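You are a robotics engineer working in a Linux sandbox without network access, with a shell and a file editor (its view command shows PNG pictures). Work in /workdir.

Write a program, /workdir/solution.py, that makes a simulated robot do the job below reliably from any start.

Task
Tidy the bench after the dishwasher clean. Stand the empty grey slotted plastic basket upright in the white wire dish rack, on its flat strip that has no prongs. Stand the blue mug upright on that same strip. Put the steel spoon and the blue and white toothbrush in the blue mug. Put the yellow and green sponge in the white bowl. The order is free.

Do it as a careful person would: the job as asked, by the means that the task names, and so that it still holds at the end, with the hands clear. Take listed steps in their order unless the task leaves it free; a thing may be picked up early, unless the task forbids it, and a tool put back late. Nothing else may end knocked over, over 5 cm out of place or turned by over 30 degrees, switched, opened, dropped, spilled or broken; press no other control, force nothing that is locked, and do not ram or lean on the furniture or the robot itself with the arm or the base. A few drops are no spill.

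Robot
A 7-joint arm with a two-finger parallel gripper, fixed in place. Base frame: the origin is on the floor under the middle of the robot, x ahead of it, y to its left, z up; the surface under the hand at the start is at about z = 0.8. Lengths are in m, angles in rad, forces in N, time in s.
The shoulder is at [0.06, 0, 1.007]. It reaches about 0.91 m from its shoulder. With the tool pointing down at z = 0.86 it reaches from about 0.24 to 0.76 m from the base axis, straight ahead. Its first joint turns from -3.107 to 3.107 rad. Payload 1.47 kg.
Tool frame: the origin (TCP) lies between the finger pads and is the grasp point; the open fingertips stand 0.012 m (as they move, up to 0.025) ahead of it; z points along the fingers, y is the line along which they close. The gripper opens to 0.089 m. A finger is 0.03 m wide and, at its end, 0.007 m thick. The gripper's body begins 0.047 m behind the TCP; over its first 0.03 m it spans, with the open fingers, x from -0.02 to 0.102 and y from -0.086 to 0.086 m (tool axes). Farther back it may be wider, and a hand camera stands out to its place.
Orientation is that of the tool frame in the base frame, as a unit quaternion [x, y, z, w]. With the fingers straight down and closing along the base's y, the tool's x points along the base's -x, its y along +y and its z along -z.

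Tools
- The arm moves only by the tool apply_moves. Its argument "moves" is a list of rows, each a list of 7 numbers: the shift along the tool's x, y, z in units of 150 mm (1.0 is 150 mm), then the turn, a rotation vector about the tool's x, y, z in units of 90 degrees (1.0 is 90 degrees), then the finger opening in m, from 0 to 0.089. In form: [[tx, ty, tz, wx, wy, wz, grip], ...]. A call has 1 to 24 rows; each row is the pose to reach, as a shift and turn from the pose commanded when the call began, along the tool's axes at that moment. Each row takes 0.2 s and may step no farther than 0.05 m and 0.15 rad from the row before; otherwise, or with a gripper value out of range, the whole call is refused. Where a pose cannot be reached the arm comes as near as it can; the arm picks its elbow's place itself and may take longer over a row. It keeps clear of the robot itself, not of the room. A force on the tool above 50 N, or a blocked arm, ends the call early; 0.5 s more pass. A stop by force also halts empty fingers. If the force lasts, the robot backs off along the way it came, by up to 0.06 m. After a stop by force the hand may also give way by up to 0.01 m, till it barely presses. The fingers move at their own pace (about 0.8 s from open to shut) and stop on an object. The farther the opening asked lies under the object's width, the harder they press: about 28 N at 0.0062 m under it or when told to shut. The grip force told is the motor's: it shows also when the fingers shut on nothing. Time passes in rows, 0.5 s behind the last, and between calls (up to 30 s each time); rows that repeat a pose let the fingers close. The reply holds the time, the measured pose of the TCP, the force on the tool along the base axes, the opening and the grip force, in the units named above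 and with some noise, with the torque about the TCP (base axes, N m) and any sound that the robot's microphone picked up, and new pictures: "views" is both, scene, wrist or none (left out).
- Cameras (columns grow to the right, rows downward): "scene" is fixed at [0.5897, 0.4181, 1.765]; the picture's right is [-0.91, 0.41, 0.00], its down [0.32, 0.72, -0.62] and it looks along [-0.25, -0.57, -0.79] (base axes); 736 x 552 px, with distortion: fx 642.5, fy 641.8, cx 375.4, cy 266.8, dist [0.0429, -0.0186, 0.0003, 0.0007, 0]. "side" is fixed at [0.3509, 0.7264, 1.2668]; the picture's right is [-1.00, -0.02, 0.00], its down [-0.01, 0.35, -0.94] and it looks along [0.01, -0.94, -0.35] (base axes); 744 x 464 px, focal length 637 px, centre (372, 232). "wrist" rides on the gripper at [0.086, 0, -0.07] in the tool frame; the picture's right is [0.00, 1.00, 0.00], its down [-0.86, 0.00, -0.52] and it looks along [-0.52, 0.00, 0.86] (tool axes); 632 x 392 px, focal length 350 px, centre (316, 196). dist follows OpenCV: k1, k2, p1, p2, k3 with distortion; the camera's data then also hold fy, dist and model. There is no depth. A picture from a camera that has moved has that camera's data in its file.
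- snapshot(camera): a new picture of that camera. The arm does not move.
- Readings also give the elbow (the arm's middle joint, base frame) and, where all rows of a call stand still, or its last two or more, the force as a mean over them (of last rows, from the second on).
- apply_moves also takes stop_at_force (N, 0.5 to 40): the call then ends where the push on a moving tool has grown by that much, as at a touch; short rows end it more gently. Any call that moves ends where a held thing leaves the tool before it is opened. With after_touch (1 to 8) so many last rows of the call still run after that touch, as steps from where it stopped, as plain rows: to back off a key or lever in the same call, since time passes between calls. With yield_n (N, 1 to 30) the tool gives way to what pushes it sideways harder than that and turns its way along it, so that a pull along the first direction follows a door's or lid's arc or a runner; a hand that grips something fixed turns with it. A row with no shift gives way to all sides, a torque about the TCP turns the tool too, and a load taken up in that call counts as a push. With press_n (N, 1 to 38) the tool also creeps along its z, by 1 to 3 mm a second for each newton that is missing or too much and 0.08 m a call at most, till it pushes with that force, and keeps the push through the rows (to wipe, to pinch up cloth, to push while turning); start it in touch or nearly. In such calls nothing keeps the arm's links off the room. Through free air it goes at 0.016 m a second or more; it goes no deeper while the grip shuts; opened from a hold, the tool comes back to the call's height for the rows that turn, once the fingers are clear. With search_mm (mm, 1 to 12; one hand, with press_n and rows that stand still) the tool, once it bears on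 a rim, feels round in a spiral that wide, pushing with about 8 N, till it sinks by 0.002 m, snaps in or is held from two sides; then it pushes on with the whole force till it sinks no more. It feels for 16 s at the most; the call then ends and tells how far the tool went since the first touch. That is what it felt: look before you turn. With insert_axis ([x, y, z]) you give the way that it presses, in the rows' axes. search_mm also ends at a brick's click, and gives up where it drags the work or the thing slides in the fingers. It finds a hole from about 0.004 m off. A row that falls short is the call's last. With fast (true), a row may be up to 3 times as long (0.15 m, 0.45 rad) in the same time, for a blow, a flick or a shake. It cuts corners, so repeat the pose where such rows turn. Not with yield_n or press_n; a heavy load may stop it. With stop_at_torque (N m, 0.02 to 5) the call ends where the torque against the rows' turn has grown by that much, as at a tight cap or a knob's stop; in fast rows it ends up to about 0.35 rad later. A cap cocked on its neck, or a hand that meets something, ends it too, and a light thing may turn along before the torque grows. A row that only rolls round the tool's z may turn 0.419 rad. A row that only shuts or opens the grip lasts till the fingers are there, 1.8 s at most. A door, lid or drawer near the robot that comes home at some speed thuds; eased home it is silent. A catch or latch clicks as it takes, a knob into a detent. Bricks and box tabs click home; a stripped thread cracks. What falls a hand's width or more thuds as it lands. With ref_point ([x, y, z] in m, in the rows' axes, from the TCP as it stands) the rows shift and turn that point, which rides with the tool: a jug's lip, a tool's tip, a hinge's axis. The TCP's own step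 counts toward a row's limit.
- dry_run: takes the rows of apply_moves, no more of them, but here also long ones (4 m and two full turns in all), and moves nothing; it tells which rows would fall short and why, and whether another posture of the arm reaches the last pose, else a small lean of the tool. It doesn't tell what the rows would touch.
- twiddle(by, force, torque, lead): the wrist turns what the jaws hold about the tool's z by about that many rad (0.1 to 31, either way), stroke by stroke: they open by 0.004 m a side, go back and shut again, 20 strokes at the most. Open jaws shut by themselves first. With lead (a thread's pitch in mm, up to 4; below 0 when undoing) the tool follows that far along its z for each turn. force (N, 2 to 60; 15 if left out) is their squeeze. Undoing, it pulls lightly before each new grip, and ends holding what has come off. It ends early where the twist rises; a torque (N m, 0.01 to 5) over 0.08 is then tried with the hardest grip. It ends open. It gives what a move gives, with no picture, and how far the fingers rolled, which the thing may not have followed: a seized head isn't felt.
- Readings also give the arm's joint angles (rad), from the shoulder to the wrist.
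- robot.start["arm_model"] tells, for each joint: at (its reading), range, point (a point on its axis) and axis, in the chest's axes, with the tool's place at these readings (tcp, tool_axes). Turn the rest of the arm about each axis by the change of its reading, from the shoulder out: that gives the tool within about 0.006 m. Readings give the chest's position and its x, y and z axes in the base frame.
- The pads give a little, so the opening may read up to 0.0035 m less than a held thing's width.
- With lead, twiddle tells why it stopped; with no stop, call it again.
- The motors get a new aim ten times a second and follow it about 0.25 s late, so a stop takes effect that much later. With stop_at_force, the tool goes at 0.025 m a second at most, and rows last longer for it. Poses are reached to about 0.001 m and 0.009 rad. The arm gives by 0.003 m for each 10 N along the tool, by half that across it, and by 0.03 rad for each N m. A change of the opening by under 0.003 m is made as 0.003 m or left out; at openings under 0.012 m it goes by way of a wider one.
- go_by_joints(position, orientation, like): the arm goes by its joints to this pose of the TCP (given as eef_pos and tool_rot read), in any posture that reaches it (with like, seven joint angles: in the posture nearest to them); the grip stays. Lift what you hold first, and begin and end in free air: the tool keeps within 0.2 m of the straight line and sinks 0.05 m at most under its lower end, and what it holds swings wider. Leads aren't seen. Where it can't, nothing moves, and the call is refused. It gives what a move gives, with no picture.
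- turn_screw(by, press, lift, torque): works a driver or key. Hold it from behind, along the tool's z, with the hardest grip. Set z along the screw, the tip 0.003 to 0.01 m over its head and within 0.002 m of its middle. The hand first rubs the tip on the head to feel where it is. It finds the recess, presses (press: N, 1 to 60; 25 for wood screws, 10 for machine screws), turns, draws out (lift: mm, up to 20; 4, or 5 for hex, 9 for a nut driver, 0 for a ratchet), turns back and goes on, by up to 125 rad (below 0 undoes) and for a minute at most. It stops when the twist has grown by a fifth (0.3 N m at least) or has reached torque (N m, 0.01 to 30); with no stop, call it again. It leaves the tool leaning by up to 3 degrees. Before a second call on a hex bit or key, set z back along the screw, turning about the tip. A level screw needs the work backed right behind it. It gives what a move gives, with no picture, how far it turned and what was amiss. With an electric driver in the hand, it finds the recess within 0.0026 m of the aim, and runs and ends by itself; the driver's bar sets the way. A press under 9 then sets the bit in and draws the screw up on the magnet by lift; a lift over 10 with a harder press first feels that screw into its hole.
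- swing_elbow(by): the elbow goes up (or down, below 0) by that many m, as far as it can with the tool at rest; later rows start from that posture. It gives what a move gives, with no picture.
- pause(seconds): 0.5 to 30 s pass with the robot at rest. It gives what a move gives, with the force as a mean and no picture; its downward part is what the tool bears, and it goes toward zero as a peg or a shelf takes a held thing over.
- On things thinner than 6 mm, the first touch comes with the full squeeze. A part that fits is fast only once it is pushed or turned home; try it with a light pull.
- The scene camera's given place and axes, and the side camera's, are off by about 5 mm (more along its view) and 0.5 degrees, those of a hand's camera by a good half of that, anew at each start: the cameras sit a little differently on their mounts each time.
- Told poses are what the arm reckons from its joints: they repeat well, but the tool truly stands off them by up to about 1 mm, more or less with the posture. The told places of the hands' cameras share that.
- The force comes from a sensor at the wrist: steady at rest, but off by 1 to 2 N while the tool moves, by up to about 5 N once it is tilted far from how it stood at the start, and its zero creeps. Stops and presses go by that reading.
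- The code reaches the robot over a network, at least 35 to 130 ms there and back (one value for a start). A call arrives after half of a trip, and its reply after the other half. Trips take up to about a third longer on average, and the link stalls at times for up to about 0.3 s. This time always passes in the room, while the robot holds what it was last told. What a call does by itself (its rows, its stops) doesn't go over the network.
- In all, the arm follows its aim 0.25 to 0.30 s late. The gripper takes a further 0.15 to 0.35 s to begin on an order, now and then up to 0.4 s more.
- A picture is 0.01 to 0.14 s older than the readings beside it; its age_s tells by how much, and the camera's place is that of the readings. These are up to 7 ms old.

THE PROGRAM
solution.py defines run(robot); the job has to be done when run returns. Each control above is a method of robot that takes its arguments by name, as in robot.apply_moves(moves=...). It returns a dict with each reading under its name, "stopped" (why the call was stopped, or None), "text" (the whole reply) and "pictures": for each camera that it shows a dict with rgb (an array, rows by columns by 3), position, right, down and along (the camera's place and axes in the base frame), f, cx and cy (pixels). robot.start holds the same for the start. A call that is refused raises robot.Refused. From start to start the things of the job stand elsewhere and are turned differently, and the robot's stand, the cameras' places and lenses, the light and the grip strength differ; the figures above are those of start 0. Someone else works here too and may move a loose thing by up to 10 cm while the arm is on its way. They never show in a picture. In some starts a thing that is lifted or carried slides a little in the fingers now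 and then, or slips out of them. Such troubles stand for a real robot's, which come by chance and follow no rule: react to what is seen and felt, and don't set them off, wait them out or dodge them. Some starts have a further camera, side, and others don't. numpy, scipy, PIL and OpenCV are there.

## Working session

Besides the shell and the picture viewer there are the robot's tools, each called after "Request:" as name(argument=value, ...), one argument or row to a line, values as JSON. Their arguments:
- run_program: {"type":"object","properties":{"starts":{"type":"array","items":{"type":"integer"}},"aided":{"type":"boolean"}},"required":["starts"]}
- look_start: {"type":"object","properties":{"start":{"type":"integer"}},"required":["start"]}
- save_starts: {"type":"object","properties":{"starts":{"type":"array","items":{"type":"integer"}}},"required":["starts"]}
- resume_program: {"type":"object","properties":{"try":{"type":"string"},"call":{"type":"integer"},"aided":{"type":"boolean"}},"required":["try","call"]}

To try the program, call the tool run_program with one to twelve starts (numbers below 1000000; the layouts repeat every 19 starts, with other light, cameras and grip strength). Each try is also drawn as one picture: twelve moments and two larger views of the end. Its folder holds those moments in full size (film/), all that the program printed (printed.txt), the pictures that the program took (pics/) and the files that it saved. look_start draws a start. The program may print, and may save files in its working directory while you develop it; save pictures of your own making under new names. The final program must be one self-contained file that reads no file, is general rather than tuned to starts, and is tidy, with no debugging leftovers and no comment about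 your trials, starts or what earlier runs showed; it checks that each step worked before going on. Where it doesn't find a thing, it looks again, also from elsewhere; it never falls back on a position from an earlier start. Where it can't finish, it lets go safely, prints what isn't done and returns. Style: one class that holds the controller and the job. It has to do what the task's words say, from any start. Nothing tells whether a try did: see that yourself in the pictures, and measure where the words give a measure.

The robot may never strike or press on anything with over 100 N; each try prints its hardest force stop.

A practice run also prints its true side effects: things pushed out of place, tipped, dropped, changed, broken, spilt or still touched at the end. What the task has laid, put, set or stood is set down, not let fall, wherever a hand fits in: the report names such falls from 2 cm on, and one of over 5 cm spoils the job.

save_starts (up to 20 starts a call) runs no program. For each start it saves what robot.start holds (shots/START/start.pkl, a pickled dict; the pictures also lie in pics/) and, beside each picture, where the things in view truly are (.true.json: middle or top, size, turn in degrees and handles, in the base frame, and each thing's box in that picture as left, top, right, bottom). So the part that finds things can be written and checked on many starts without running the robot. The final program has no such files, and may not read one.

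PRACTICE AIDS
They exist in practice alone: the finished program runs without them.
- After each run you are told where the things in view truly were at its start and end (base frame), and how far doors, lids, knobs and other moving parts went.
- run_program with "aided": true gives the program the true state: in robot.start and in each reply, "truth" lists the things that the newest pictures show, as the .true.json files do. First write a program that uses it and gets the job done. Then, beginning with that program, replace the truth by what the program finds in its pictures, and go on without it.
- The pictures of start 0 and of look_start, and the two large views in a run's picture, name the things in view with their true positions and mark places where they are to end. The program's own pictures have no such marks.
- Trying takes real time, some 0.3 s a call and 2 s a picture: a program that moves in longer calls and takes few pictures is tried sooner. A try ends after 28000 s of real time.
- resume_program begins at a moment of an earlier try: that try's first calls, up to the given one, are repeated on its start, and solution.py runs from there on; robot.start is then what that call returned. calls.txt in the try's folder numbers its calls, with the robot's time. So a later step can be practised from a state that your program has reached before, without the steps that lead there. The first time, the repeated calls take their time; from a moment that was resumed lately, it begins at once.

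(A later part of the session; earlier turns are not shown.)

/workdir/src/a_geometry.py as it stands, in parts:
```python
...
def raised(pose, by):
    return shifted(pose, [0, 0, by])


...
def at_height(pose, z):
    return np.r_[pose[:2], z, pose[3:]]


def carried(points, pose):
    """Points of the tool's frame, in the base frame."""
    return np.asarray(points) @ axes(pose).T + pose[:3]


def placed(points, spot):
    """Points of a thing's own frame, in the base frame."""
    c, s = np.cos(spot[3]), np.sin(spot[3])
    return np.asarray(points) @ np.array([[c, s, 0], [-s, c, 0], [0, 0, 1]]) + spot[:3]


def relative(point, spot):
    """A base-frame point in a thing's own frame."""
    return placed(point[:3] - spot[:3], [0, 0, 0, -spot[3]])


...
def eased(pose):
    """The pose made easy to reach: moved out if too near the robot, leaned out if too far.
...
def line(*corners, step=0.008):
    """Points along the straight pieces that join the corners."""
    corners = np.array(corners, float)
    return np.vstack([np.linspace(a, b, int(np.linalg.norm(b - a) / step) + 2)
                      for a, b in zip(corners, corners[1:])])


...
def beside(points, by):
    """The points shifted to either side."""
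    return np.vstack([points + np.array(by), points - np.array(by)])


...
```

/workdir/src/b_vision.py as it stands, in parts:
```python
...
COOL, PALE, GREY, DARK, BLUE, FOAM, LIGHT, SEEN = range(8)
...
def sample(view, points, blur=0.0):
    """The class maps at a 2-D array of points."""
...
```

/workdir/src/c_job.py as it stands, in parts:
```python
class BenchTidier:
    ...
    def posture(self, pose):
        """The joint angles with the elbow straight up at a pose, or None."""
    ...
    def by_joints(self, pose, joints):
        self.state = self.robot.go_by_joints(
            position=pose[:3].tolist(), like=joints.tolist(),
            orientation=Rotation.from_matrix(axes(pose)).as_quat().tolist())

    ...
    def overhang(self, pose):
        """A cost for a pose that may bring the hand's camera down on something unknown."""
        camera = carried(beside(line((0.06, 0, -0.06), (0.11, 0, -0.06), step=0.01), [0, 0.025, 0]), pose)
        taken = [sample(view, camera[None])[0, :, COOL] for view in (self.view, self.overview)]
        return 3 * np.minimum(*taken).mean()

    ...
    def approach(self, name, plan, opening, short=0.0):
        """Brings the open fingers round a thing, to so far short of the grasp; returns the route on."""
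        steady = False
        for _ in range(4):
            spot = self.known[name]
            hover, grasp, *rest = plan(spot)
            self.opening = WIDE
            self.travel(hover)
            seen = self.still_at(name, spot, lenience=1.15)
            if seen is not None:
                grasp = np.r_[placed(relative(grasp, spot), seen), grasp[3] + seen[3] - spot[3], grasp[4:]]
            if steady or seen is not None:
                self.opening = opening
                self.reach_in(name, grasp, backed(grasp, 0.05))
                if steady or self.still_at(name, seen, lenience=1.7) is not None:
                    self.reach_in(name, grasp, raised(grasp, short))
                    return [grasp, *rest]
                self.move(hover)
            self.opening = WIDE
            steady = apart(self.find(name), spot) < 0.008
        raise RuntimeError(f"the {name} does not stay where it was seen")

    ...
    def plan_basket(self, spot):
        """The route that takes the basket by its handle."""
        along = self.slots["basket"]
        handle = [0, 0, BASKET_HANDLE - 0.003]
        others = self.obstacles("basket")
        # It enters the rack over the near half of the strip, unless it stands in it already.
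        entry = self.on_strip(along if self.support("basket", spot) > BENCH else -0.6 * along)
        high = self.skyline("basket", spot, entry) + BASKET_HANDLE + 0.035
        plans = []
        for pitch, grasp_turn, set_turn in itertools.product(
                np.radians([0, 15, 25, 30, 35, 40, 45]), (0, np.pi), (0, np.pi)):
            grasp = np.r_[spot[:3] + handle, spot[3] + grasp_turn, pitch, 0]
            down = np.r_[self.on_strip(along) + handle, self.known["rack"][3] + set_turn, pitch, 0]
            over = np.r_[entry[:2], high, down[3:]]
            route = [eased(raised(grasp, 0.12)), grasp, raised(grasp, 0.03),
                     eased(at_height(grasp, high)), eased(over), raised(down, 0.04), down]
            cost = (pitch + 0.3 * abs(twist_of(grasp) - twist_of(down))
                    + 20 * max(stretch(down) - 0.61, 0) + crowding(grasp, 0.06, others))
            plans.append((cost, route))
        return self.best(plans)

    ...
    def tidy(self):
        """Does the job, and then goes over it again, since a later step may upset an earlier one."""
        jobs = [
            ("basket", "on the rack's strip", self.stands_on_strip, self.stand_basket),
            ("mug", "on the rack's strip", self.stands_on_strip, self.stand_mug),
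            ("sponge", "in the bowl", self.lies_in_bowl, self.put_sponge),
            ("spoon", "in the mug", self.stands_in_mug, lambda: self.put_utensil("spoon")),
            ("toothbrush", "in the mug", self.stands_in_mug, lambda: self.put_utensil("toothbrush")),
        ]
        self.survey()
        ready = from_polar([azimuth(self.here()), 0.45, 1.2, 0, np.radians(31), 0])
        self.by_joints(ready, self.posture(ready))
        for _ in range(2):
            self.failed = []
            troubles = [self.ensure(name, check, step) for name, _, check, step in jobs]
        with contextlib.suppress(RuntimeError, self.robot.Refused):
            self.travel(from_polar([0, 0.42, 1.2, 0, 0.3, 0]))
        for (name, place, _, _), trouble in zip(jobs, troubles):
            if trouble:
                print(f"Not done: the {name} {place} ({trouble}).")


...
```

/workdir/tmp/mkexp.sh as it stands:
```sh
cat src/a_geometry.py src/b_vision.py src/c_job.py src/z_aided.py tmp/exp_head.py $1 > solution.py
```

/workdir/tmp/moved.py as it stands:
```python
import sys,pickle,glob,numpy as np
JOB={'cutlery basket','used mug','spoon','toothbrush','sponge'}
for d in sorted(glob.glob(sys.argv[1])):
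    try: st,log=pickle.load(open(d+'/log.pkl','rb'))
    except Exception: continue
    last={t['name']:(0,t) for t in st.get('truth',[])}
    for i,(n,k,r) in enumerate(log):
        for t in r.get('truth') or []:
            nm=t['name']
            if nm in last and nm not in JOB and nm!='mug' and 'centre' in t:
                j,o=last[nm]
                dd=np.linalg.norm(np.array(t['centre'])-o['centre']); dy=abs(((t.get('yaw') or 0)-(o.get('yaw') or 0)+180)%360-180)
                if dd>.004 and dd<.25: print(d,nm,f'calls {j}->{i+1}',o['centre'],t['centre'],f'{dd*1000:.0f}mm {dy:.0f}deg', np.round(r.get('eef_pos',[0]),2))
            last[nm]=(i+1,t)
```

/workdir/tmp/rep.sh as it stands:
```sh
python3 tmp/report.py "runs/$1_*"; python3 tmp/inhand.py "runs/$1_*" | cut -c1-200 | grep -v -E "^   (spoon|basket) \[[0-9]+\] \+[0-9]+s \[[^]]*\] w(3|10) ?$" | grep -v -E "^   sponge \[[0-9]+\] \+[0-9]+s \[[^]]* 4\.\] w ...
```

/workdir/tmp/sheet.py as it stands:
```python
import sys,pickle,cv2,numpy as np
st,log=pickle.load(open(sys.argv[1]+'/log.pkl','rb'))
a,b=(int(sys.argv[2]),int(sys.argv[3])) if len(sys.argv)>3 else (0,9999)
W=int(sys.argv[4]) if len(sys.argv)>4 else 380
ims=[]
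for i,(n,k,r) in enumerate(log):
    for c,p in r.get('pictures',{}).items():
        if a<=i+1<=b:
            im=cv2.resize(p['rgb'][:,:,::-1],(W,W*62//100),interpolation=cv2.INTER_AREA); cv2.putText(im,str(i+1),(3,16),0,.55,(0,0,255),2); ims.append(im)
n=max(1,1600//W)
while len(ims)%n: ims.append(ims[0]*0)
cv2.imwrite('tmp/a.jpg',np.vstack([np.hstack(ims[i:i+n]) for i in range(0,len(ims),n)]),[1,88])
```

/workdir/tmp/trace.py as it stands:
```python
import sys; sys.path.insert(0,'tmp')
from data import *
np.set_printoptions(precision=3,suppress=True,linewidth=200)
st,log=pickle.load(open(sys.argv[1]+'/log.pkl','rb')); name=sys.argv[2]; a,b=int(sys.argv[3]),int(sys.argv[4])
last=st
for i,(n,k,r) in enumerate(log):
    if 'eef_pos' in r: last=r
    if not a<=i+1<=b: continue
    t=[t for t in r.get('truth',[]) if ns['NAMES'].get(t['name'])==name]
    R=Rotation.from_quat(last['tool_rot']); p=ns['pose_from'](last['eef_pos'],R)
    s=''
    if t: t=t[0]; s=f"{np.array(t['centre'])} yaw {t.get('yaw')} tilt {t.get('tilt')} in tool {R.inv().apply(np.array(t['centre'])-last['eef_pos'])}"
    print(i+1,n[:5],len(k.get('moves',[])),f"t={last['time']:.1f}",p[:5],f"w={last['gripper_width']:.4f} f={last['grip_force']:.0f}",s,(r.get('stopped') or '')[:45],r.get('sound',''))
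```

Request:
run_program(
  starts=[72,73,76,77,78,79,80,81,82,83,84,85],
  aided=true,
)

```text
start 72: the program ran to its end; ended at 348 s after 171 calls; force stops 0; side effects: none; picture: runs/030_start72/film.png
truly, at the start (base frame, m): cutlery basket middle [0.579, 0.148, 0.891], turned -95.0 degrees; drainer top [0.47, -0.228, 0.824], turned -86.0 degrees; used mug middle [0.435, 0.449, 0.847], turned 96.0 degrees; spoon middle [0.419, 0.084, 0.809], turned -4.0 degrees; toothbrush middle [0.29, 0.211, 0.808], turned -86.0 degrees; sponge middle [0.556, 0.332, 0.816]; used cereal bowl middle [0.77, 0.14, 0.834], turned -90.0 degrees
truly, at the end (base frame, m): cutlery basket middle [0.469, -0.161, 0.915], turned -176.0 degrees; drainer top [0.47, -0.228, 0.824], turned -86.0 degrees; used mug middle [0.492, -0.326, 0.871], turned 53.0 degrees; spoon middle [0.507, -0.334, 0.907], turned -174.0 degrees; toothbrush middle [0.492, -0.338, 0.919], turned 1.0 degrees; sponge middle [0.766, 0.142, 0.841]; used cereal bowl middle [0.77, 0.14, 0.834], turned -90.0 degrees; dish rack middle [0.553, -0.222, 0.863], turned -86.0 degrees
truly, parts that move: kitchen scale tare button slides from 0 (shut) to 2 (open) mm: -0 at the start, -0 to -0 on the way, -0 at the end; spray bottle trigger turns from 0 (shut) to 20 (open) degrees: -0 at the start, -0 to -0 on the way, -0 at the end; left bench drawer slides from 0 (shut) to 420 (open) mm: 0 at the start, 0 to 0 on the way, 0 at the end; right bench drawer slides from 0 (shut) to 420 (open) mm: 0 at the start, 0 to 0 on the way, 0 at the end

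start 73: the program ran to its end; ended at 382 s after 193 calls; force stops 0; side effects: none; picture: runs/030_start73/film.png
truly, at the start (base frame, m): cutlery basket middle [0.529, -0.202, 0.891], turned -95.0 degrees; drainer top [0.407, -0.57, 0.824], turned -90.0 degrees; used mug middle [0.368, -0.001, 0.847], turned -108.0 degrees; spoon middle [0.369, -0.266, 0.809], turned -4.0 degrees; toothbrush middle [0.259, -0.094, 0.808], turned -108.0 degrees; sponge middle [0.741, 0.001, 0.816]; used cereal bowl middle [0.72, -0.21, 0.834], turned -90.0 degrees
truly, at the end (base frame, m): cutlery basket middle [0.405, -0.613, 0.915], turned 180.0 degrees; drainer top [0.407, -0.57, 0.824], turned -90.0 degrees; used mug middle [0.415, -0.44, 0.871], turned -64.0 degrees; spoon middle [0.386, -0.442, 0.908], turned 58.0 degrees; toothbrush middle [0.405, -0.432, 0.92], turned -99.0 degrees; sponge middle [0.717, -0.207, 0.841]; used cereal bowl middle [0.72, -0.21, 0.834], turned -90.0 degrees; measuring cup middle [0.574, 0.157, 0.828], turned -125.0 degrees; lid middle [0.87, -0.1, 1.027], turned -90.0 degrees
truly, parts that move: kitchen scale tare button slides from 0 (shut) to 2 (open) mm: -0 at the start, -0 to -0 on the way, -0 at the end; spray bottle trigger turns from 0 (shut) to 20 (open) degrees: -0 at the start, -0 to -0 on the way, -0 at the end; left bench drawer slides from 0 (shut) to 420 (open) mm: 0 at the start, 0 to 0 on the way, 0 at the end; right bench drawer slides from 0 (shut) to 420 (open) mm: 0 at the start, 0 to 0 on the way, 0 at the end

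start 76: the program ran to its end; ended at 336 s after 172 calls; force stops 0; side effects: none; picture: runs/030_start76/film.png
truly, at the start (base frame, m): cutlery basket middle [0.529, -0.202, 0.891], turned -95.0 degrees; drainer top [0.407, -0.57, 0.824], turned -90.0 degrees; used mug middle [0.349, 0.114, 0.847], turned -55.0 degrees; spoon middle [0.369, -0.266, 0.809], turned -4.0 degrees; toothbrush middle [0.309, -0.174, 0.808], turned -27.0 degrees; sponge middle [0.558, -0.043, 0.816]; used cereal bowl middle [0.718, -0.065, 0.834], turned 175.0 degrees
truly, at the end (base frame, m): cutlery basket middle [0.406, -0.611, 0.915], turned -180.0 degrees; drainer top [0.407, -0.57, 0.824], turned -90.0 degrees; used mug middle [0.414, -0.441, 0.871], turned -64.0 degrees; spoon middle [0.399, -0.451, 0.907], turned 75.0 degrees; toothbrush middle [0.403, -0.436, 0.92], turned -102.0 degrees; sponge middle [0.713, -0.064, 0.841]; used cereal bowl middle [0.718, -0.065, 0.834], turned 175.0 degrees; measuring cup middle [0.574, 0.157, 0.828], turned -125.0 degrees; lid middle [0.87, -0.1, 1.027], turned -90.0 degrees
truly, parts that move: kitchen scale tare button slides from 0 (shut) to 2 (open) mm: -0 at the start, -0 to -0 on the way, -0 at the end; spray bottle trigger turns from 0 (shut) to 20 (open) degrees: -0 at the start, -0 to -0 on the way, -0 at the end; left bench drawer slides from 0 (shut) to 420 (open) mm: 0 at the start, 0 to 0 on the way, 0 at the end; right bench drawer slides from 0 (shut) to 420 (open) mm: 0 at the start, 0 to 0 on the way, 0 at the end

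start 77: the program ran to its end; ended at 403 s after 204 calls; force stops 0; side effects: none; picture: runs/030_start77/film.png
truly, at the start (base frame, m): cutlery basket middle [0.587, 0.302, 0.891], turned -50.0 degrees; drainer top [0.761, -0.044, 0.824], turned -45.0 degrees; used mug middle [0.22, 0.321, 0.847], turned -85.0 degrees; spoon middle [0.52, 0.144, 0.809], turned 41.0 degrees; toothbrush middle [0.386, 0.184, 0.808], turned -44.0 degrees; sponge middle [0.534, 0.523, 0.816]; used cereal bowl middle [0.726, 0.466, 0.834], turned -45.0 degrees
truly, at the end (base frame, m): cutlery basket middle [0.791, -0.078, 0.915], turned -135.0 degrees; drainer top [0.761, -0.044, 0.824], turned -45.0 degrees; used mug middle [0.675, 0.048, 0.871], turned -28.0 degrees; spoon middle [0.677, 0.036, 0.907], turned 131.0 degrees; toothbrush middle [0.668, 0.049, 0.919], turned -42.0 degrees; sponge middle [0.72, 0.462, 0.842]; used cereal bowl middle [0.726, 0.466, 0.834], turned -45.0 degrees
truly, parts that move: kitchen scale tare button slides from 0 (shut) to 2 (open) mm: -0 at the start, -0 to -0 on the way, -0 at the end; spray bottle trigger turns from 0 (shut) to 20 (open) degrees: -0 at the start, -0 to -0 on the way, -0 at the end; left bench drawer slides from 0 (shut) to 420 (open) mm: 0 at the start, 0 to 0 on the way, 0 at the end; right bench drawer slides from 0 (shut) to 420 (open) mm: 0 at the start, 0 to 0 on the way, 0 at the end

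start 78: the program ran to its end; ended at 341 s after 177 calls; force stops 0; side effects: none; picture: runs/030_start78/film.png
truly, at the start (base frame, m): cutlery basket middle [0.623, 0.337, 0.891], turned -50.0 degrees; drainer top [0.797, -0.009, 0.824], turned -45.0 degrees; used mug middle [0.281, 0.442, 0.847], turned -5.0 degrees; spoon middle [0.555, 0.179, 0.809], turned 41.0 degrees; toothbrush middle [0.451, 0.204, 0.808], turned 71.0 degrees; sponge middle [0.578, 0.451, 0.816]; used cereal bowl middle [0.763, 0.467, 0.834], turned -45.0 degrees
truly, at the end (base frame, m): cutlery basket middle [0.825, -0.043, 0.915], turned -134.0 degrees; drainer top [0.797, -0.009, 0.824], turned -45.0 degrees; used mug middle [0.709, 0.081, 0.871], turned -27.0 degrees; spoon middle [0.711, 0.068, 0.907], turned 133.0 degrees; toothbrush middle [0.7, 0.081, 0.918], turned -43.0 degrees; sponge middle [0.769, 0.468, 0.842]; used cereal bowl middle [0.763, 0.467, 0.834], turned -45.0 degrees
truly, parts that move: spray bottle trigger turns from 0 (shut) to 20 (open) degrees: -0 at the start, -0 to -0 on the way, -0 at the end; left bench drawer slides from 0 (shut) to 420 (open) mm: 0 at the start, 0 to 0 on the way, 0 at the end; kitchen scale tare button slides from 0 (shut) to 2 (open) mm: -0 at the start, -0 to -0 on the way, -0 at the end; right bench drawer slides from 0 (shut) to 420 (open) mm: 0 at the start, 0 to 0 on the way, 0 at the end

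start 79: the program ran to its end; ended at 325 s after 169 calls; force stops 0; side effects: none; picture: runs/030_start79/film.png
truly, at the start (base frame, m): cutlery basket middle [0.552, 0.337, 0.891], turned -50.0 degrees; drainer top [0.726, -0.009, 0.824], turned -45.0 degrees; used mug middle [0.201, 0.445, 0.847], turned -97.0 degrees; spoon middle [0.484, 0.179, 0.809], turned 41.0 degrees; toothbrush middle [0.376, 0.39, 0.808], turned 67.0 degrees; sponge middle [0.551, 0.556, 0.816]; used cereal bowl middle [0.693, 0.467, 0.834], turned -45.0 degrees
truly, at the end (base frame, m): cutlery basket middle [0.756, -0.038, 0.915], turned -135.0 degrees; drainer top [0.726, -0.009, 0.824], turned -45.0 degrees; used mug middle [0.64, 0.089, 0.871], turned -20.0 degrees; spoon middle [0.633, 0.07, 0.907], turned 119.0 degrees; toothbrush middle [0.647, 0.096, 0.915], turned -29.0 degrees; sponge middle [0.687, 0.465, 0.842]; used cereal bowl middle [0.693, 0.467, 0.834], turned -45.0 degrees
truly, parts that move: kitchen scale tare button slides from 0 (shut) to 2 (open) mm: -0 at the start, -0 to -0 on the way, -0 at the end; spray bottle trigger turns from 0 (shut) to 20 (open) degrees: -0 at the start, -0 to -0 on the way, -0 at the end; left bench drawer slides from 0 (shut) to 420 (open) mm: 0 at the start, 0 to 0 on the way, 0 at the end; right bench drawer slides from 0 (shut) to 420 (open) mm: 0 at the start, 0 to 0 on the way, 0 at the end

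start 80: the program ran to its end; ended at 338 s after 176 calls; force stops 0; side effects: none; picture: runs/030_start80/film.png
truly, at the start (base frame, m): cutlery basket middle [0.529, -0.302, 0.891], turned -95.0 degrees; drainer top [0.407, -0.67, 0.824], turned -90.0 degrees; used mug middle [0.323, -0.04, 0.847], turned -75.0 degrees; spoon middle [0.369, -0.366, 0.809], turned -4.0 degrees; toothbrush middle [0.287, -0.189, 0.808], turned 11.0 degrees; sponge middle [0.586, -0.184, 0.816]; used cereal bowl middle [0.74, -0.229, 0.834], turned -83.0 degrees; measuring cup middle [0.574, 0.057, 0.828], turned -125.0 degrees
truly, at the end (base frame, m): cutlery basket middle [0.405, -0.71, 0.915], turned -180.0 degrees; drainer top [0.407, -0.67, 0.824], turned -90.0 degrees; used mug middle [0.415, -0.544, 0.871], turned -63.0 degrees; spoon middle [0.392, -0.55, 0.907], turned 66.0 degrees; toothbrush middle [0.408, -0.538, 0.92], turned -95.0 degrees; sponge middle [0.741, -0.228, 0.841]; used cereal bowl middle [0.74, -0.229, 0.834], turned -83.0 degrees; measuring cup middle [0.574, 0.057, 0.828], turned -125.0 degrees; baking soda lid middle [0.8, 0.08, 0.895], turned -90.0 degrees
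truly, parts that move: spray bottle trigger turns from 0 (shut) to 20 (open) degrees: -0 at the start, -0 to -0 on the way, -0 at the end; left bench drawer slides from 0 (shut) to 420 (open) mm: 0 at the start, 0 to 0 on the way, 0 at the end; kitchen scale tare button slides from 0 (shut) to 2 (open) mm: -0 at the start, -0 to -0 on the way, -0 at the end; right bench drawer slides from 0 (shut) to 420 (open) mm: 0 at the start, 0 to 0 on the way, 0 at the end

start 81: the program ran to its end; ended at 355 s after 192 calls; force stops 0; side effects: none; picture: runs/030_start81/film.png
truly, at the start (base frame, m): cutlery basket middle [0.529, -0.252, 0.891], turned -95.0 degrees; drainer top [0.407, -0.62, 0.824], turned -90.0 degrees; used mug middle [0.385, 0.092, 0.847], turned -156.0 degrees; spoon middle [0.369, -0.316, 0.809], turned -4.0 degrees; toothbrush middle [0.324, -0.225, 0.808], turned 19.0 degrees; sponge middle [0.533, -0.118, 0.816]; used cereal bowl middle [0.72, -0.26, 0.834], turned -90.0 degrees
truly, at the end (base frame, m): cutlery basket middle [0.409, -0.661, 0.915], turned -180.0 degrees; drainer top [0.407, -0.62, 0.824], turned -90.0 degrees; used mug middle [0.416, -0.494, 0.871], turned -70.0 degrees; spoon middle [0.406, -0.504, 0.907], turned 79.0 degrees; toothbrush middle [0.42, -0.491, 0.918], turned -85.0 degrees; sponge middle [0.717, -0.257, 0.841]; used cereal bowl middle [0.72, -0.26, 0.834], turned -90.0 degrees; measuring cup middle [0.574, 0.107, 0.828], turned -125.0 degrees
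truly, parts that move: kitchen scale tare button slides from 0 (shut) to 2 (open) mm: -0 at the start, -0 to -0 on the way, -0 at the end; spray bottle trigger turns from 0 (shut) to 20 (open) degrees: -0 at the start, -0 to -0 on the way, -0 at the end

start 82: the program ran to its end; ended at 340 s after 179 calls; force stops 0; side effects: none; picture: runs/030_start82/film.png
truly, at the start (base frame, m): cutlery basket middle [0.588, 0.302, 0.891], turned -50.0 degrees; drainer top [0.761, -0.044, 0.824], turned -45.0 degrees; used mug middle [0.334, 0.317, 0.847], turned -77.0 degrees; spoon middle [0.52, 0.144, 0.809], turned 41.0 degrees; toothbrush middle [0.42, 0.128, 0.808], turned 61.0 degrees; sponge middle [0.499, 0.339, 0.816]; used cereal bowl middle [0.756, 0.423, 0.834], turned -133.0 degrees
truly, at the end (base frame, m): cutlery basket middle [0.789, -0.078, 0.915], turned -135.0 degrees; drainer top [0.761, -0.044, 0.824], turned -45.0 degrees; used mug middle [0.674, 0.051, 0.871], turned -18.0 degrees; spoon middle [0.672, 0.035, 0.907], turned 128.0 degrees; toothbrush middle [0.664, 0.048, 0.919], turned -45.0 degrees; sponge middle [0.757, 0.422, 0.841]; used cereal bowl middle [0.756, 0.423, 0.834], turned -133.0 degrees
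truly, parts that move: kitchen scale tare button slides from 0 (shut) to 2 (open) mm: -0 at the start, -0 to -0 on the way, -0 at the end; spray bottle trigger turns from 0 (shut) to 20 (open) degrees: -0 at the start, -0 to -0 on the way, -0 at the end; left bench drawer slides from 0 (shut) to 420 (open) mm: 0 at the start, 0 to 0 on the way, 0 at the end; right bench drawer slides from 0 (shut) to 420 (open) mm: 0 at the start, 0 to 0 on the way, 0 at the end

start 83: the program ran to its end; ended at 352 s after 178 calls; force stops 0; side effects: none; picture: runs/030_start83/film.png
truly, at the start (base frame, m): cutlery basket middle [0.552, 0.267, 0.891], turned -50.0 degrees; drainer top [0.726, -0.08, 0.824], turned -45.0 degrees; used mug middle [0.156, 0.396, 0.847], turned -11.0 degrees; spoon middle [0.484, 0.109, 0.809], turned 41.0 degrees; toothbrush middle [0.358, 0.151, 0.808], turned -139.0 degrees; sponge middle [0.551, 0.478, 0.816]; used cereal bowl middle [0.693, 0.396, 0.834], turned -45.0 degrees
truly, at the end (base frame, m): cutlery basket middle [0.756, -0.108, 0.915], turned -135.0 degrees; drainer top [0.726, -0.08, 0.824], turned -45.0 degrees; used mug middle [0.643, 0.015, 0.871], turned -24.0 degrees; spoon middle [0.635, -0.003, 0.907], turned 116.0 degrees; toothbrush middle [0.65, 0.025, 0.915], turned -28.0 degrees; sponge middle [0.688, 0.394, 0.842]; used cereal bowl middle [0.693, 0.396, 0.834], turned -45.0 degrees
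truly, parts that move: kitchen scale tare button slides from 0 (shut) to 2 (open) mm: -0 at the start, -0 to -0 on the way, -0 at the end; spray bottle trigger turns from 0 (shut) to 20 (open) degrees: -0 at the start, -0 to -0 on the way, -0 at the end; left bench drawer slides from 0 (shut) to 420 (open) mm: 0 at the start, 0 to 0 on the way, 0 at the end

start 84: the program ran to its end; ended at 338 s after 171 calls; force stops 0; side effects: none; picture: runs/030_start84/film.png
truly, at the start (base frame, m): cutlery basket middle [0.529, -0.202, 0.891], turned -95.0 degrees; drainer top [0.407, -0.57, 0.824], turned -90.0 degrees; used mug middle [0.461, -0.054, 0.847], turned -162.0 degrees; spoon middle [0.369, -0.266, 0.809], turned -4.0 degrees; toothbrush middle [0.303, -0.094, 0.808], turned 87.0 degrees; sponge middle [0.607, -0.067, 0.816]; used cereal bowl middle [0.741, -0.22, 0.834], turned 178.0 degrees
truly, at the end (base frame, m): cutlery basket middle [0.41, -0.609, 0.915], turned 180.0 degrees; used mug middle [0.413, -0.448, 0.871], turned -79.0 degrees; spoon middle [0.395, -0.453, 0.907], turned 66.0 degrees; toothbrush middle [0.415, -0.441, 0.919], turned -90.0 degrees; sponge middle [0.737, -0.218, 0.842]; used cereal bowl middle [0.741, -0.22, 0.834], turned 178.0 degrees; measuring cup middle [0.574, 0.157, 0.828], turned -125.0 degrees; lid middle [0.87, -0.1, 1.027], turned -90.0 degrees
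truly, parts that move: kitchen scale tare button slides from 0 (shut) to 2 (open) mm: -0 at the start, -0 to -0 on the way, -0 at the end; spray bottle trigger turns from 0 (shut) to 20 (open) degrees: -0 at the start, -0 to -0 on the way, -0 at the end

start 85: the program ran to its end; ended at 349 s after 185 calls; force stops 0; side effects: none; picture: runs/030_start85/film.png
truly, at the start (base frame, m): cutlery basket middle [0.552, 0.337, 0.891], turned -50.0 degrees; drainer top [0.726, -0.009, 0.824], turned -45.0 degrees; used mug middle [0.307, 0.249, 0.847], turned 67.0 degrees; spoon middle [0.484, 0.179, 0.809], turned 41.0 degrees; toothbrush middle [0.396, 0.087, 0.808], turned -41.0 degrees; sponge middle [0.439, 0.487, 0.816]; used cereal bowl middle [0.664, 0.508, 0.834], turned 137.0 degrees
truly, at the end (base frame, m): cutlery basket middle [0.756, -0.039, 0.915], turned -135.0 degrees; drainer top [0.726, -0.009, 0.824], turned -45.0 degrees; used mug middle [0.645, 0.09, 0.871], turned -3.0 degrees; spoon middle [0.654, 0.087, 0.907], turned 166.0 degrees; toothbrush middle [0.634, 0.079, 0.918], turned -36.0 degrees; sponge middle [0.665, 0.509, 0.841]; used cereal bowl middle [0.664, 0.508, 0.834], turned 137.0 degrees
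truly, parts that move: kitchen scale tare button slides from 0 (shut) to 2 (open) mm: -0 at the start, -0 to -0 on the way, -0 at the end; spray bottle trigger turns from 0 (shut) to 20 (open) degrees: -0 at the start, -0 to -0 on the way, -0 at the end; left bench drawer slides from 0 (shut) to 420 (open) mm: 0 at the start, 0 to 0 on the way, 0 at the end; right bench drawer slides from 0 (shut) to 420 (open) mm: 0 at the start, 0 to 0 on the way, 0 at the end
```

```bash
cd /workdir; sh tmp/rep.sh 030 2>&1 | cut -c1-220 | head -50; python tmp/moved.py 'runs/030_*' | cut -c1-160 | head; python tmp/early.py 'runs/030_*' | cut -c1-130 | tail -4; grep -h 'match rack 0.13' runs/030_*/debug.txt | awk '{for(i=1;i<=NF;i++) if($i=="err") print $(i+1)}' | sort -n | tail -3
```

```text
030_start72 t=348  b(-67,4,t0) m(114,3,t0) s(27,z0.907) t(12,z0.919) sp(4) F4
030_start73 t=382  b(43,-2,t0) m(-147,-0,t0) s(28,z0.908) t(9,z0.920) sp(4) F3
      [128 t=273] the fingers missed the toothbrush [ 0.25 -0.12  0.82 -1.88  0.    0.  ]
030_start76 t=336  b(41,-1,t0) m(-146,-1,t0) s(28,z0.907) t(12,z0.920) sp(5) F4
030_start77 t=403  b(45,-3,t0) m(-144,-1,t0) s(28,z0.907) t(13,z0.919) sp(7) F6
      [146 t=308] the toothbrush slipped from the fingers [ 0.44  0.22  0.91 -0.55  0.56  0.01]
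030_start78 t=341  b(44,-4,t0) m(-144,-4,t0) s(29,z0.907) t(12,z0.918) sp(6) F3
030_start79 t=325  b(42,1,t0) m(-147,0,t0) s(28,z0.907) t(25,z0.915) sp(6) F4
030_start80 t=338  b(40,-2,t0) m(-143,-1,t0) s(27,z0.907) t(11,z0.920) sp(1) F3
030_start81 t=355  b(41,2,t0) m(-144,3,t0) s(28,z0.907) t(18,z0.918) sp(4) F4
      [130 t=255] the toothbrush slipped from the fingers [ 0.42 -0.17  0.86 -0.19 -0.01 -0.01]
030_start82 t=340  b(44,-4,t0) m(-146,-3,t0) s(27,z0.907) t(12,z0.919) sp(1) F5
      [15 t=45] the basket slipped from the fingers [0.58 0.3  1.08 0.7  0.44 0.  ]
030_start83 t=352  b(41,1,t0) m(-144,2,t0) s(27,z0.907) t(24,z0.915) sp(5) F3
030_start84 t=338  b(39,3,t0) m(-141,2,t0) s(28,z0.907) t(13,z0.919) sp(4) F3
030_start85 t=349  b(42,0,t0) m(-141,0,t0) s(28,z0.907) t(14,z0.918) sp(1) F4
      [96 t=202] the spoon slipped from the fingers [ 0.43  0.22  0.89 -1.74  0.37  0.01]
73 mug [44] +5s [-1. 0. 6.] w7
76 mug [45] +6s [1. 0. 9.] w8
77 mug [61] +5s [ 1. 1. 10.] w8 toothbrush SLIP [146] +2s z=0.91 None
78 mug [55] +5s [-0. -2. 6.] w8 [56] +6s [-1. 0. 7.] w7 toothbrush [138] +8s [-4. 2. 12.] w9 [143] +19s [-2. 0. -4.] w9
79 toothbrush [135] +18s [ 1. -1. -4.] w10
80 mug [48] +5s [-1. -0. 6.] w7 [50] +12s [ 1. -1. 4.] w7 toothbrush [134] +10s [ 3. -0. 16.] w8 [138] +18s [-1. 0. -5.] w8
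81 toothbrush SLIP [130] +2s z=0.86 None
82 basket SLIP [15] +2s z=1.08 None 
85 spoon SLIP [96] +2s z=0.89 None 
030_start83 drop 6 end [-29.   1.   7.] spoon [26. -8. 83.]>[ 24. -14.  84.] tilt 57 yaw 160 4: the force on the tool changed by a
030_start79 drop 7 end [-28.   2.   6.] spoon [28. -1. 83.]>[ 25. -13.  83.] tilt 55 yaw 158 7: the force on the tool changed by a
030_start85 drop 7 end [-28.   1.  12.] spoon [27.  6. 83.]>[22. 18. 83.] tilt 58 yaw -150 14: the force on the tool changed by as
030_start77 drop 9 end [-24.   0.  17.] spoon [27. -2. 82.]>[27. -2. 82.] tilt 55 yaw 176 15: the force on the tool changed by as 
5mm
5mm
6mm
```

```bash
cd /workdir && grep toothbrush runs/030_start73/debug.txt | cut -c1-150 | head -14; python tmp/trace.py runs/030_start73 toothbrush 120 131 | cut -c1-190; python tmp/sheet.py runs/030_start73 118 140 400
```

```text
[0 t=0] match toothbrush 0.7 0.95 [ 0.258 -0.09   0.8    1.299] err 5mm 2deg z=1.17
[120 t=255] match toothbrush 0.13 0.95 [ 0.258 -0.089  0.8    1.276] err 5mm 1deg z=1.10
[123 t=262] match toothbrush 0.13 0.97 [ 0.263 -0.092  0.8    1.265] err 5mm 0deg z=0.94
[125 t=266] match toothbrush 0.13 0.98 [ 0.26  -0.088  0.8    1.225] err 7mm -2deg z=0.88
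[128 t=273] grip toothbrush 0.0 20.5
[128 t=273] TROUBLE the fingers missed the toothbrush | None [ 0.253 -0.123  0.825 -1.879  0.003  0.   ]
[139 t=289] match toothbrush 0.13 0.94 [ 0.296 -0.001  0.8    1.253] err 6mm -1deg z=1.10
[143 t=293] match toothbrush 0.13 1.01 [ 0.294 -0.002  0.8    1.265] err 4mm -1deg z=1.10
[146 t=300] match toothbrush 0.13 0.97 [0.299 0.002 0.8   1.242] err 9mm -2deg z=0.94
[148 t=304] match toothbrush 0.13 1.03 [0.297 0.003 0.8   1.27 ] err 9mm -0deg z=0.88
[151 t=311] grip toothbrush 0.0109 28.6
[154 t=318] seat toothbrush 0mm 4deg true (array([-0.024,  0.001,  0.017]), 80) 0.0109
[156 t=323] feel toothbrush False [-0.    -0.    -0.002] [-0.2, -0.5, -0.2] 0.0109
[157 t=326] feel toothbrush False [-0.    -0.001  0.001] [0.0, -0.7, -0.1] 0.0109
120 snaps 0 t=255.3 [ 0.36  -0.138  1.101 -0.428  0.14 ] w=0.0887 f=0 [ 0.259 -0.094  0.808] yaw -108.0 tilt 0 in tool [-0.15   0.004  0.275]  
121 apply 13 t=259.9 [ 0.334 -0.174  1.079 -1.865  0.006] w=0.0887 f=0 [ 0.259 -0.094  0.808] yaw -108.0 tilt 0 in tool [-0.056  0.095  0.271]  
122 apply 5 t=261.5 [ 0.303 -0.155  0.945 -1.862  0.001] w=0.0887 f=0 [ 0.259 -0.094  0.808] yaw -108.0 tilt 0 in tool [-0.046  0.06   0.136]  
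123 snaps 0 t=261.5 [ 0.303 -0.155  0.945 -1.862  0.001] w=0.0887 f=0 [ 0.259 -0.094  0.808] yaw -108.0 tilt 0 in tool [-0.046  0.06   0.136]  
124 apply 19 t=266.5 [ 0.253 -0.123  0.876 -1.877  0.001] w=0.0325 f=0 [ 0.259 -0.094  0.808] yaw -108.0 tilt 0 in tool [-0.03   0.003  0.068]  
125 snaps 0 t=266.5 [ 0.253 -0.123  0.876 -1.877  0.001] w=0.0325 f=0 [ 0.259 -0.094  0.808] yaw -108.0 tilt 0 in tool [-0.03   0.003  0.068]  
126 apply 9 t=269.2 [ 0.253 -0.123  0.832 -1.879  0.003] w=0.0325 f=0 [ 0.295 -0.006  0.808] yaw -107.0 tilt 0 in tool [-0.124 -0.005  0.023]  
127 apply 10 t=271.1 [ 0.253 -0.123  0.825 -1.879  0.003] w=0.0325 f=0 [ 0.295 -0.006  0.808] yaw -107.0 tilt 0 in tool [-0.124 -0.004  0.016] stopped in row 6: the force on the tool chang 
128 apply 3 t=272.8 [ 0.253 -0.123  0.825 -1.879  0.003] w=0.0000 f=20 [ 0.295 -0.006  0.808] yaw -107.0 tilt 0 in tool [-0.124 -0.004  0.016]  
129 snaps 0 t=272.8 [ 0.253 -0.123  0.825 -1.879  0.003] w=0.0000 f=20 [ 0.295 -0.006  0.808] yaw -107.0 tilt 0 in tool [-0.124 -0.004  0.016]  
130 apply 3 t=274.6 [ 0.253 -0.123  0.825 -1.879 -0.005] w=0.0248 f=0 [ 0.295 -0.006  0.808] yaw -107.0 tilt 0 in tool [-0.124 -0.004  0.018]  
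131 apply 8 t=276.8 [ 0.296 -0.15   0.925 -1.877 -0.008] w=0.0248 f=0 [ 0.295 -0.006  0.808] yaw -107.0 tilt 0 in tool [-0.136  0.044  0.118]  
```

View /workdir/tmp/a.jpg

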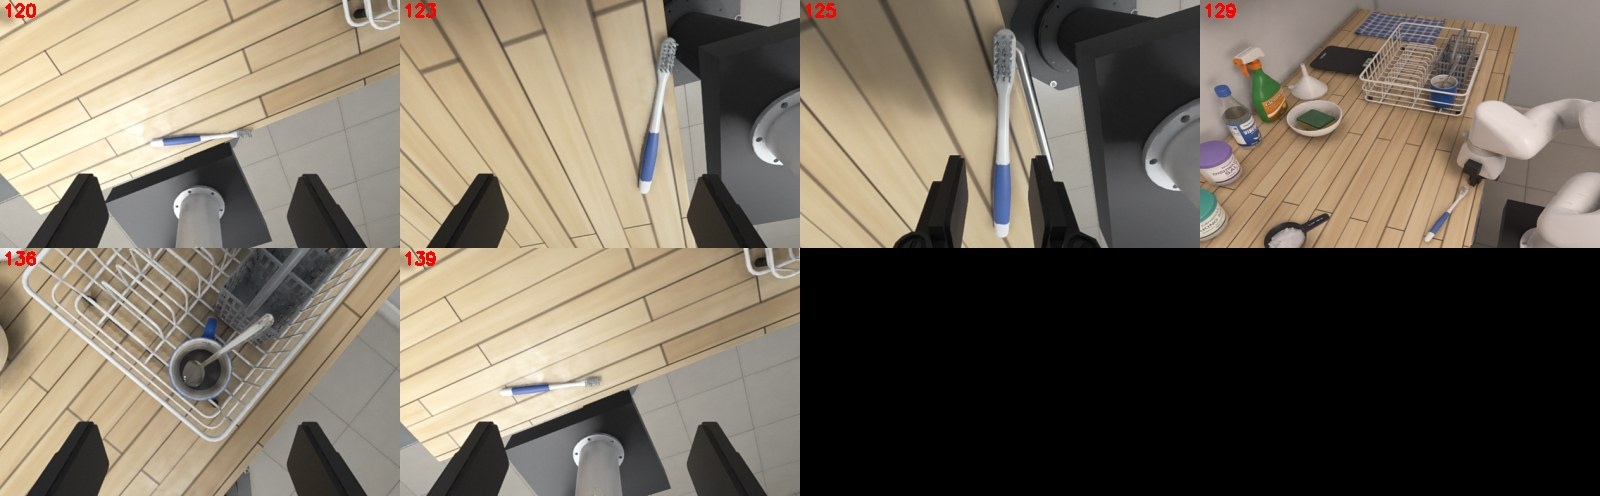

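```bash
cd /workdir && python - <<'E'
p='src/c_job.py'; s=open(p).read()
s=s.replace("""        camera = carried(beside(line((0.06, 0, -0.06), (0.11, 0, -0.06), step=0.01), [0, 0.025, 0]), pose)
        taken = [sample(view, camera[None])[0, :, COOL] for view in (self.view, self.overview)]
""","""        camera = beside(line((0.06, 0, -0.06), (0.11, 0, -0.06), step=0.01), [0, 0.025, 0])
        points = carried(camera, pose)[None]
        taken = [sample(view, points)[0, :, COOL] for view in (self.view, self.overview)]
""")
s=s.replace("""                grasp = np.r_[placed(relative(grasp, spot), seen), grasp[3] + seen[3] - spot[3], grasp[4:]]
""","""                yaw = grasp[3] + seen[3] - spot[3]
                grasp = np.r_[placed(relative(grasp, spot), seen), yaw, grasp[4:]]
""")
s=s.replace("""            route = [eased(raised(grasp, 0.12)), grasp, raised(grasp, 0.03),
                     eased(at_height(grasp, high)), eased(at_height(down, high)), raised(down, 0.05), down]
""","""            route = [eased(raised(grasp, 0.12)), grasp, raised(grasp, 0.03),
                     eased(at_height(grasp, high)), eased(at_height(down, high)),
                     raised(down, 0.05), down]
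""")
s=s.replace("""        self.by_joints(ready, self.posture(ready))
""","""        with contextlib.suppress(self.robot.Refused):
            self.by_joints(ready, self.posture(ready))
""")
open(p,'w').write(s)
E
echo 'cat src/a_geometry.py src/b_vision.py src/c_job.py > solution.py' > final.sh; sh final.sh
python - <<'E'
import ast,re
s=open('/workdir/solution.py').read(); t=ast.parse(s)
names=[n.name for n in ast.walk(t) if isinstance(n,(ast.FunctionDef,ast.ClassDef))]+[x.id for n in t.body if isinstance(n,ast.Assign) for x in ast.walk(n.targets[0]) if isinstance(x,ast.Name)]
print('used once:',[n for n in names if len(re.findall(r'\b'+n+r'\b',s))<2])
print(len(s.split('\n')),max(map(len,s.split('\n'))),re.findall(r'open\(|truth|pickle|print\(',s))
E
```

```text
used once: ['run', '__init__']
1203 105 ['print(']
```

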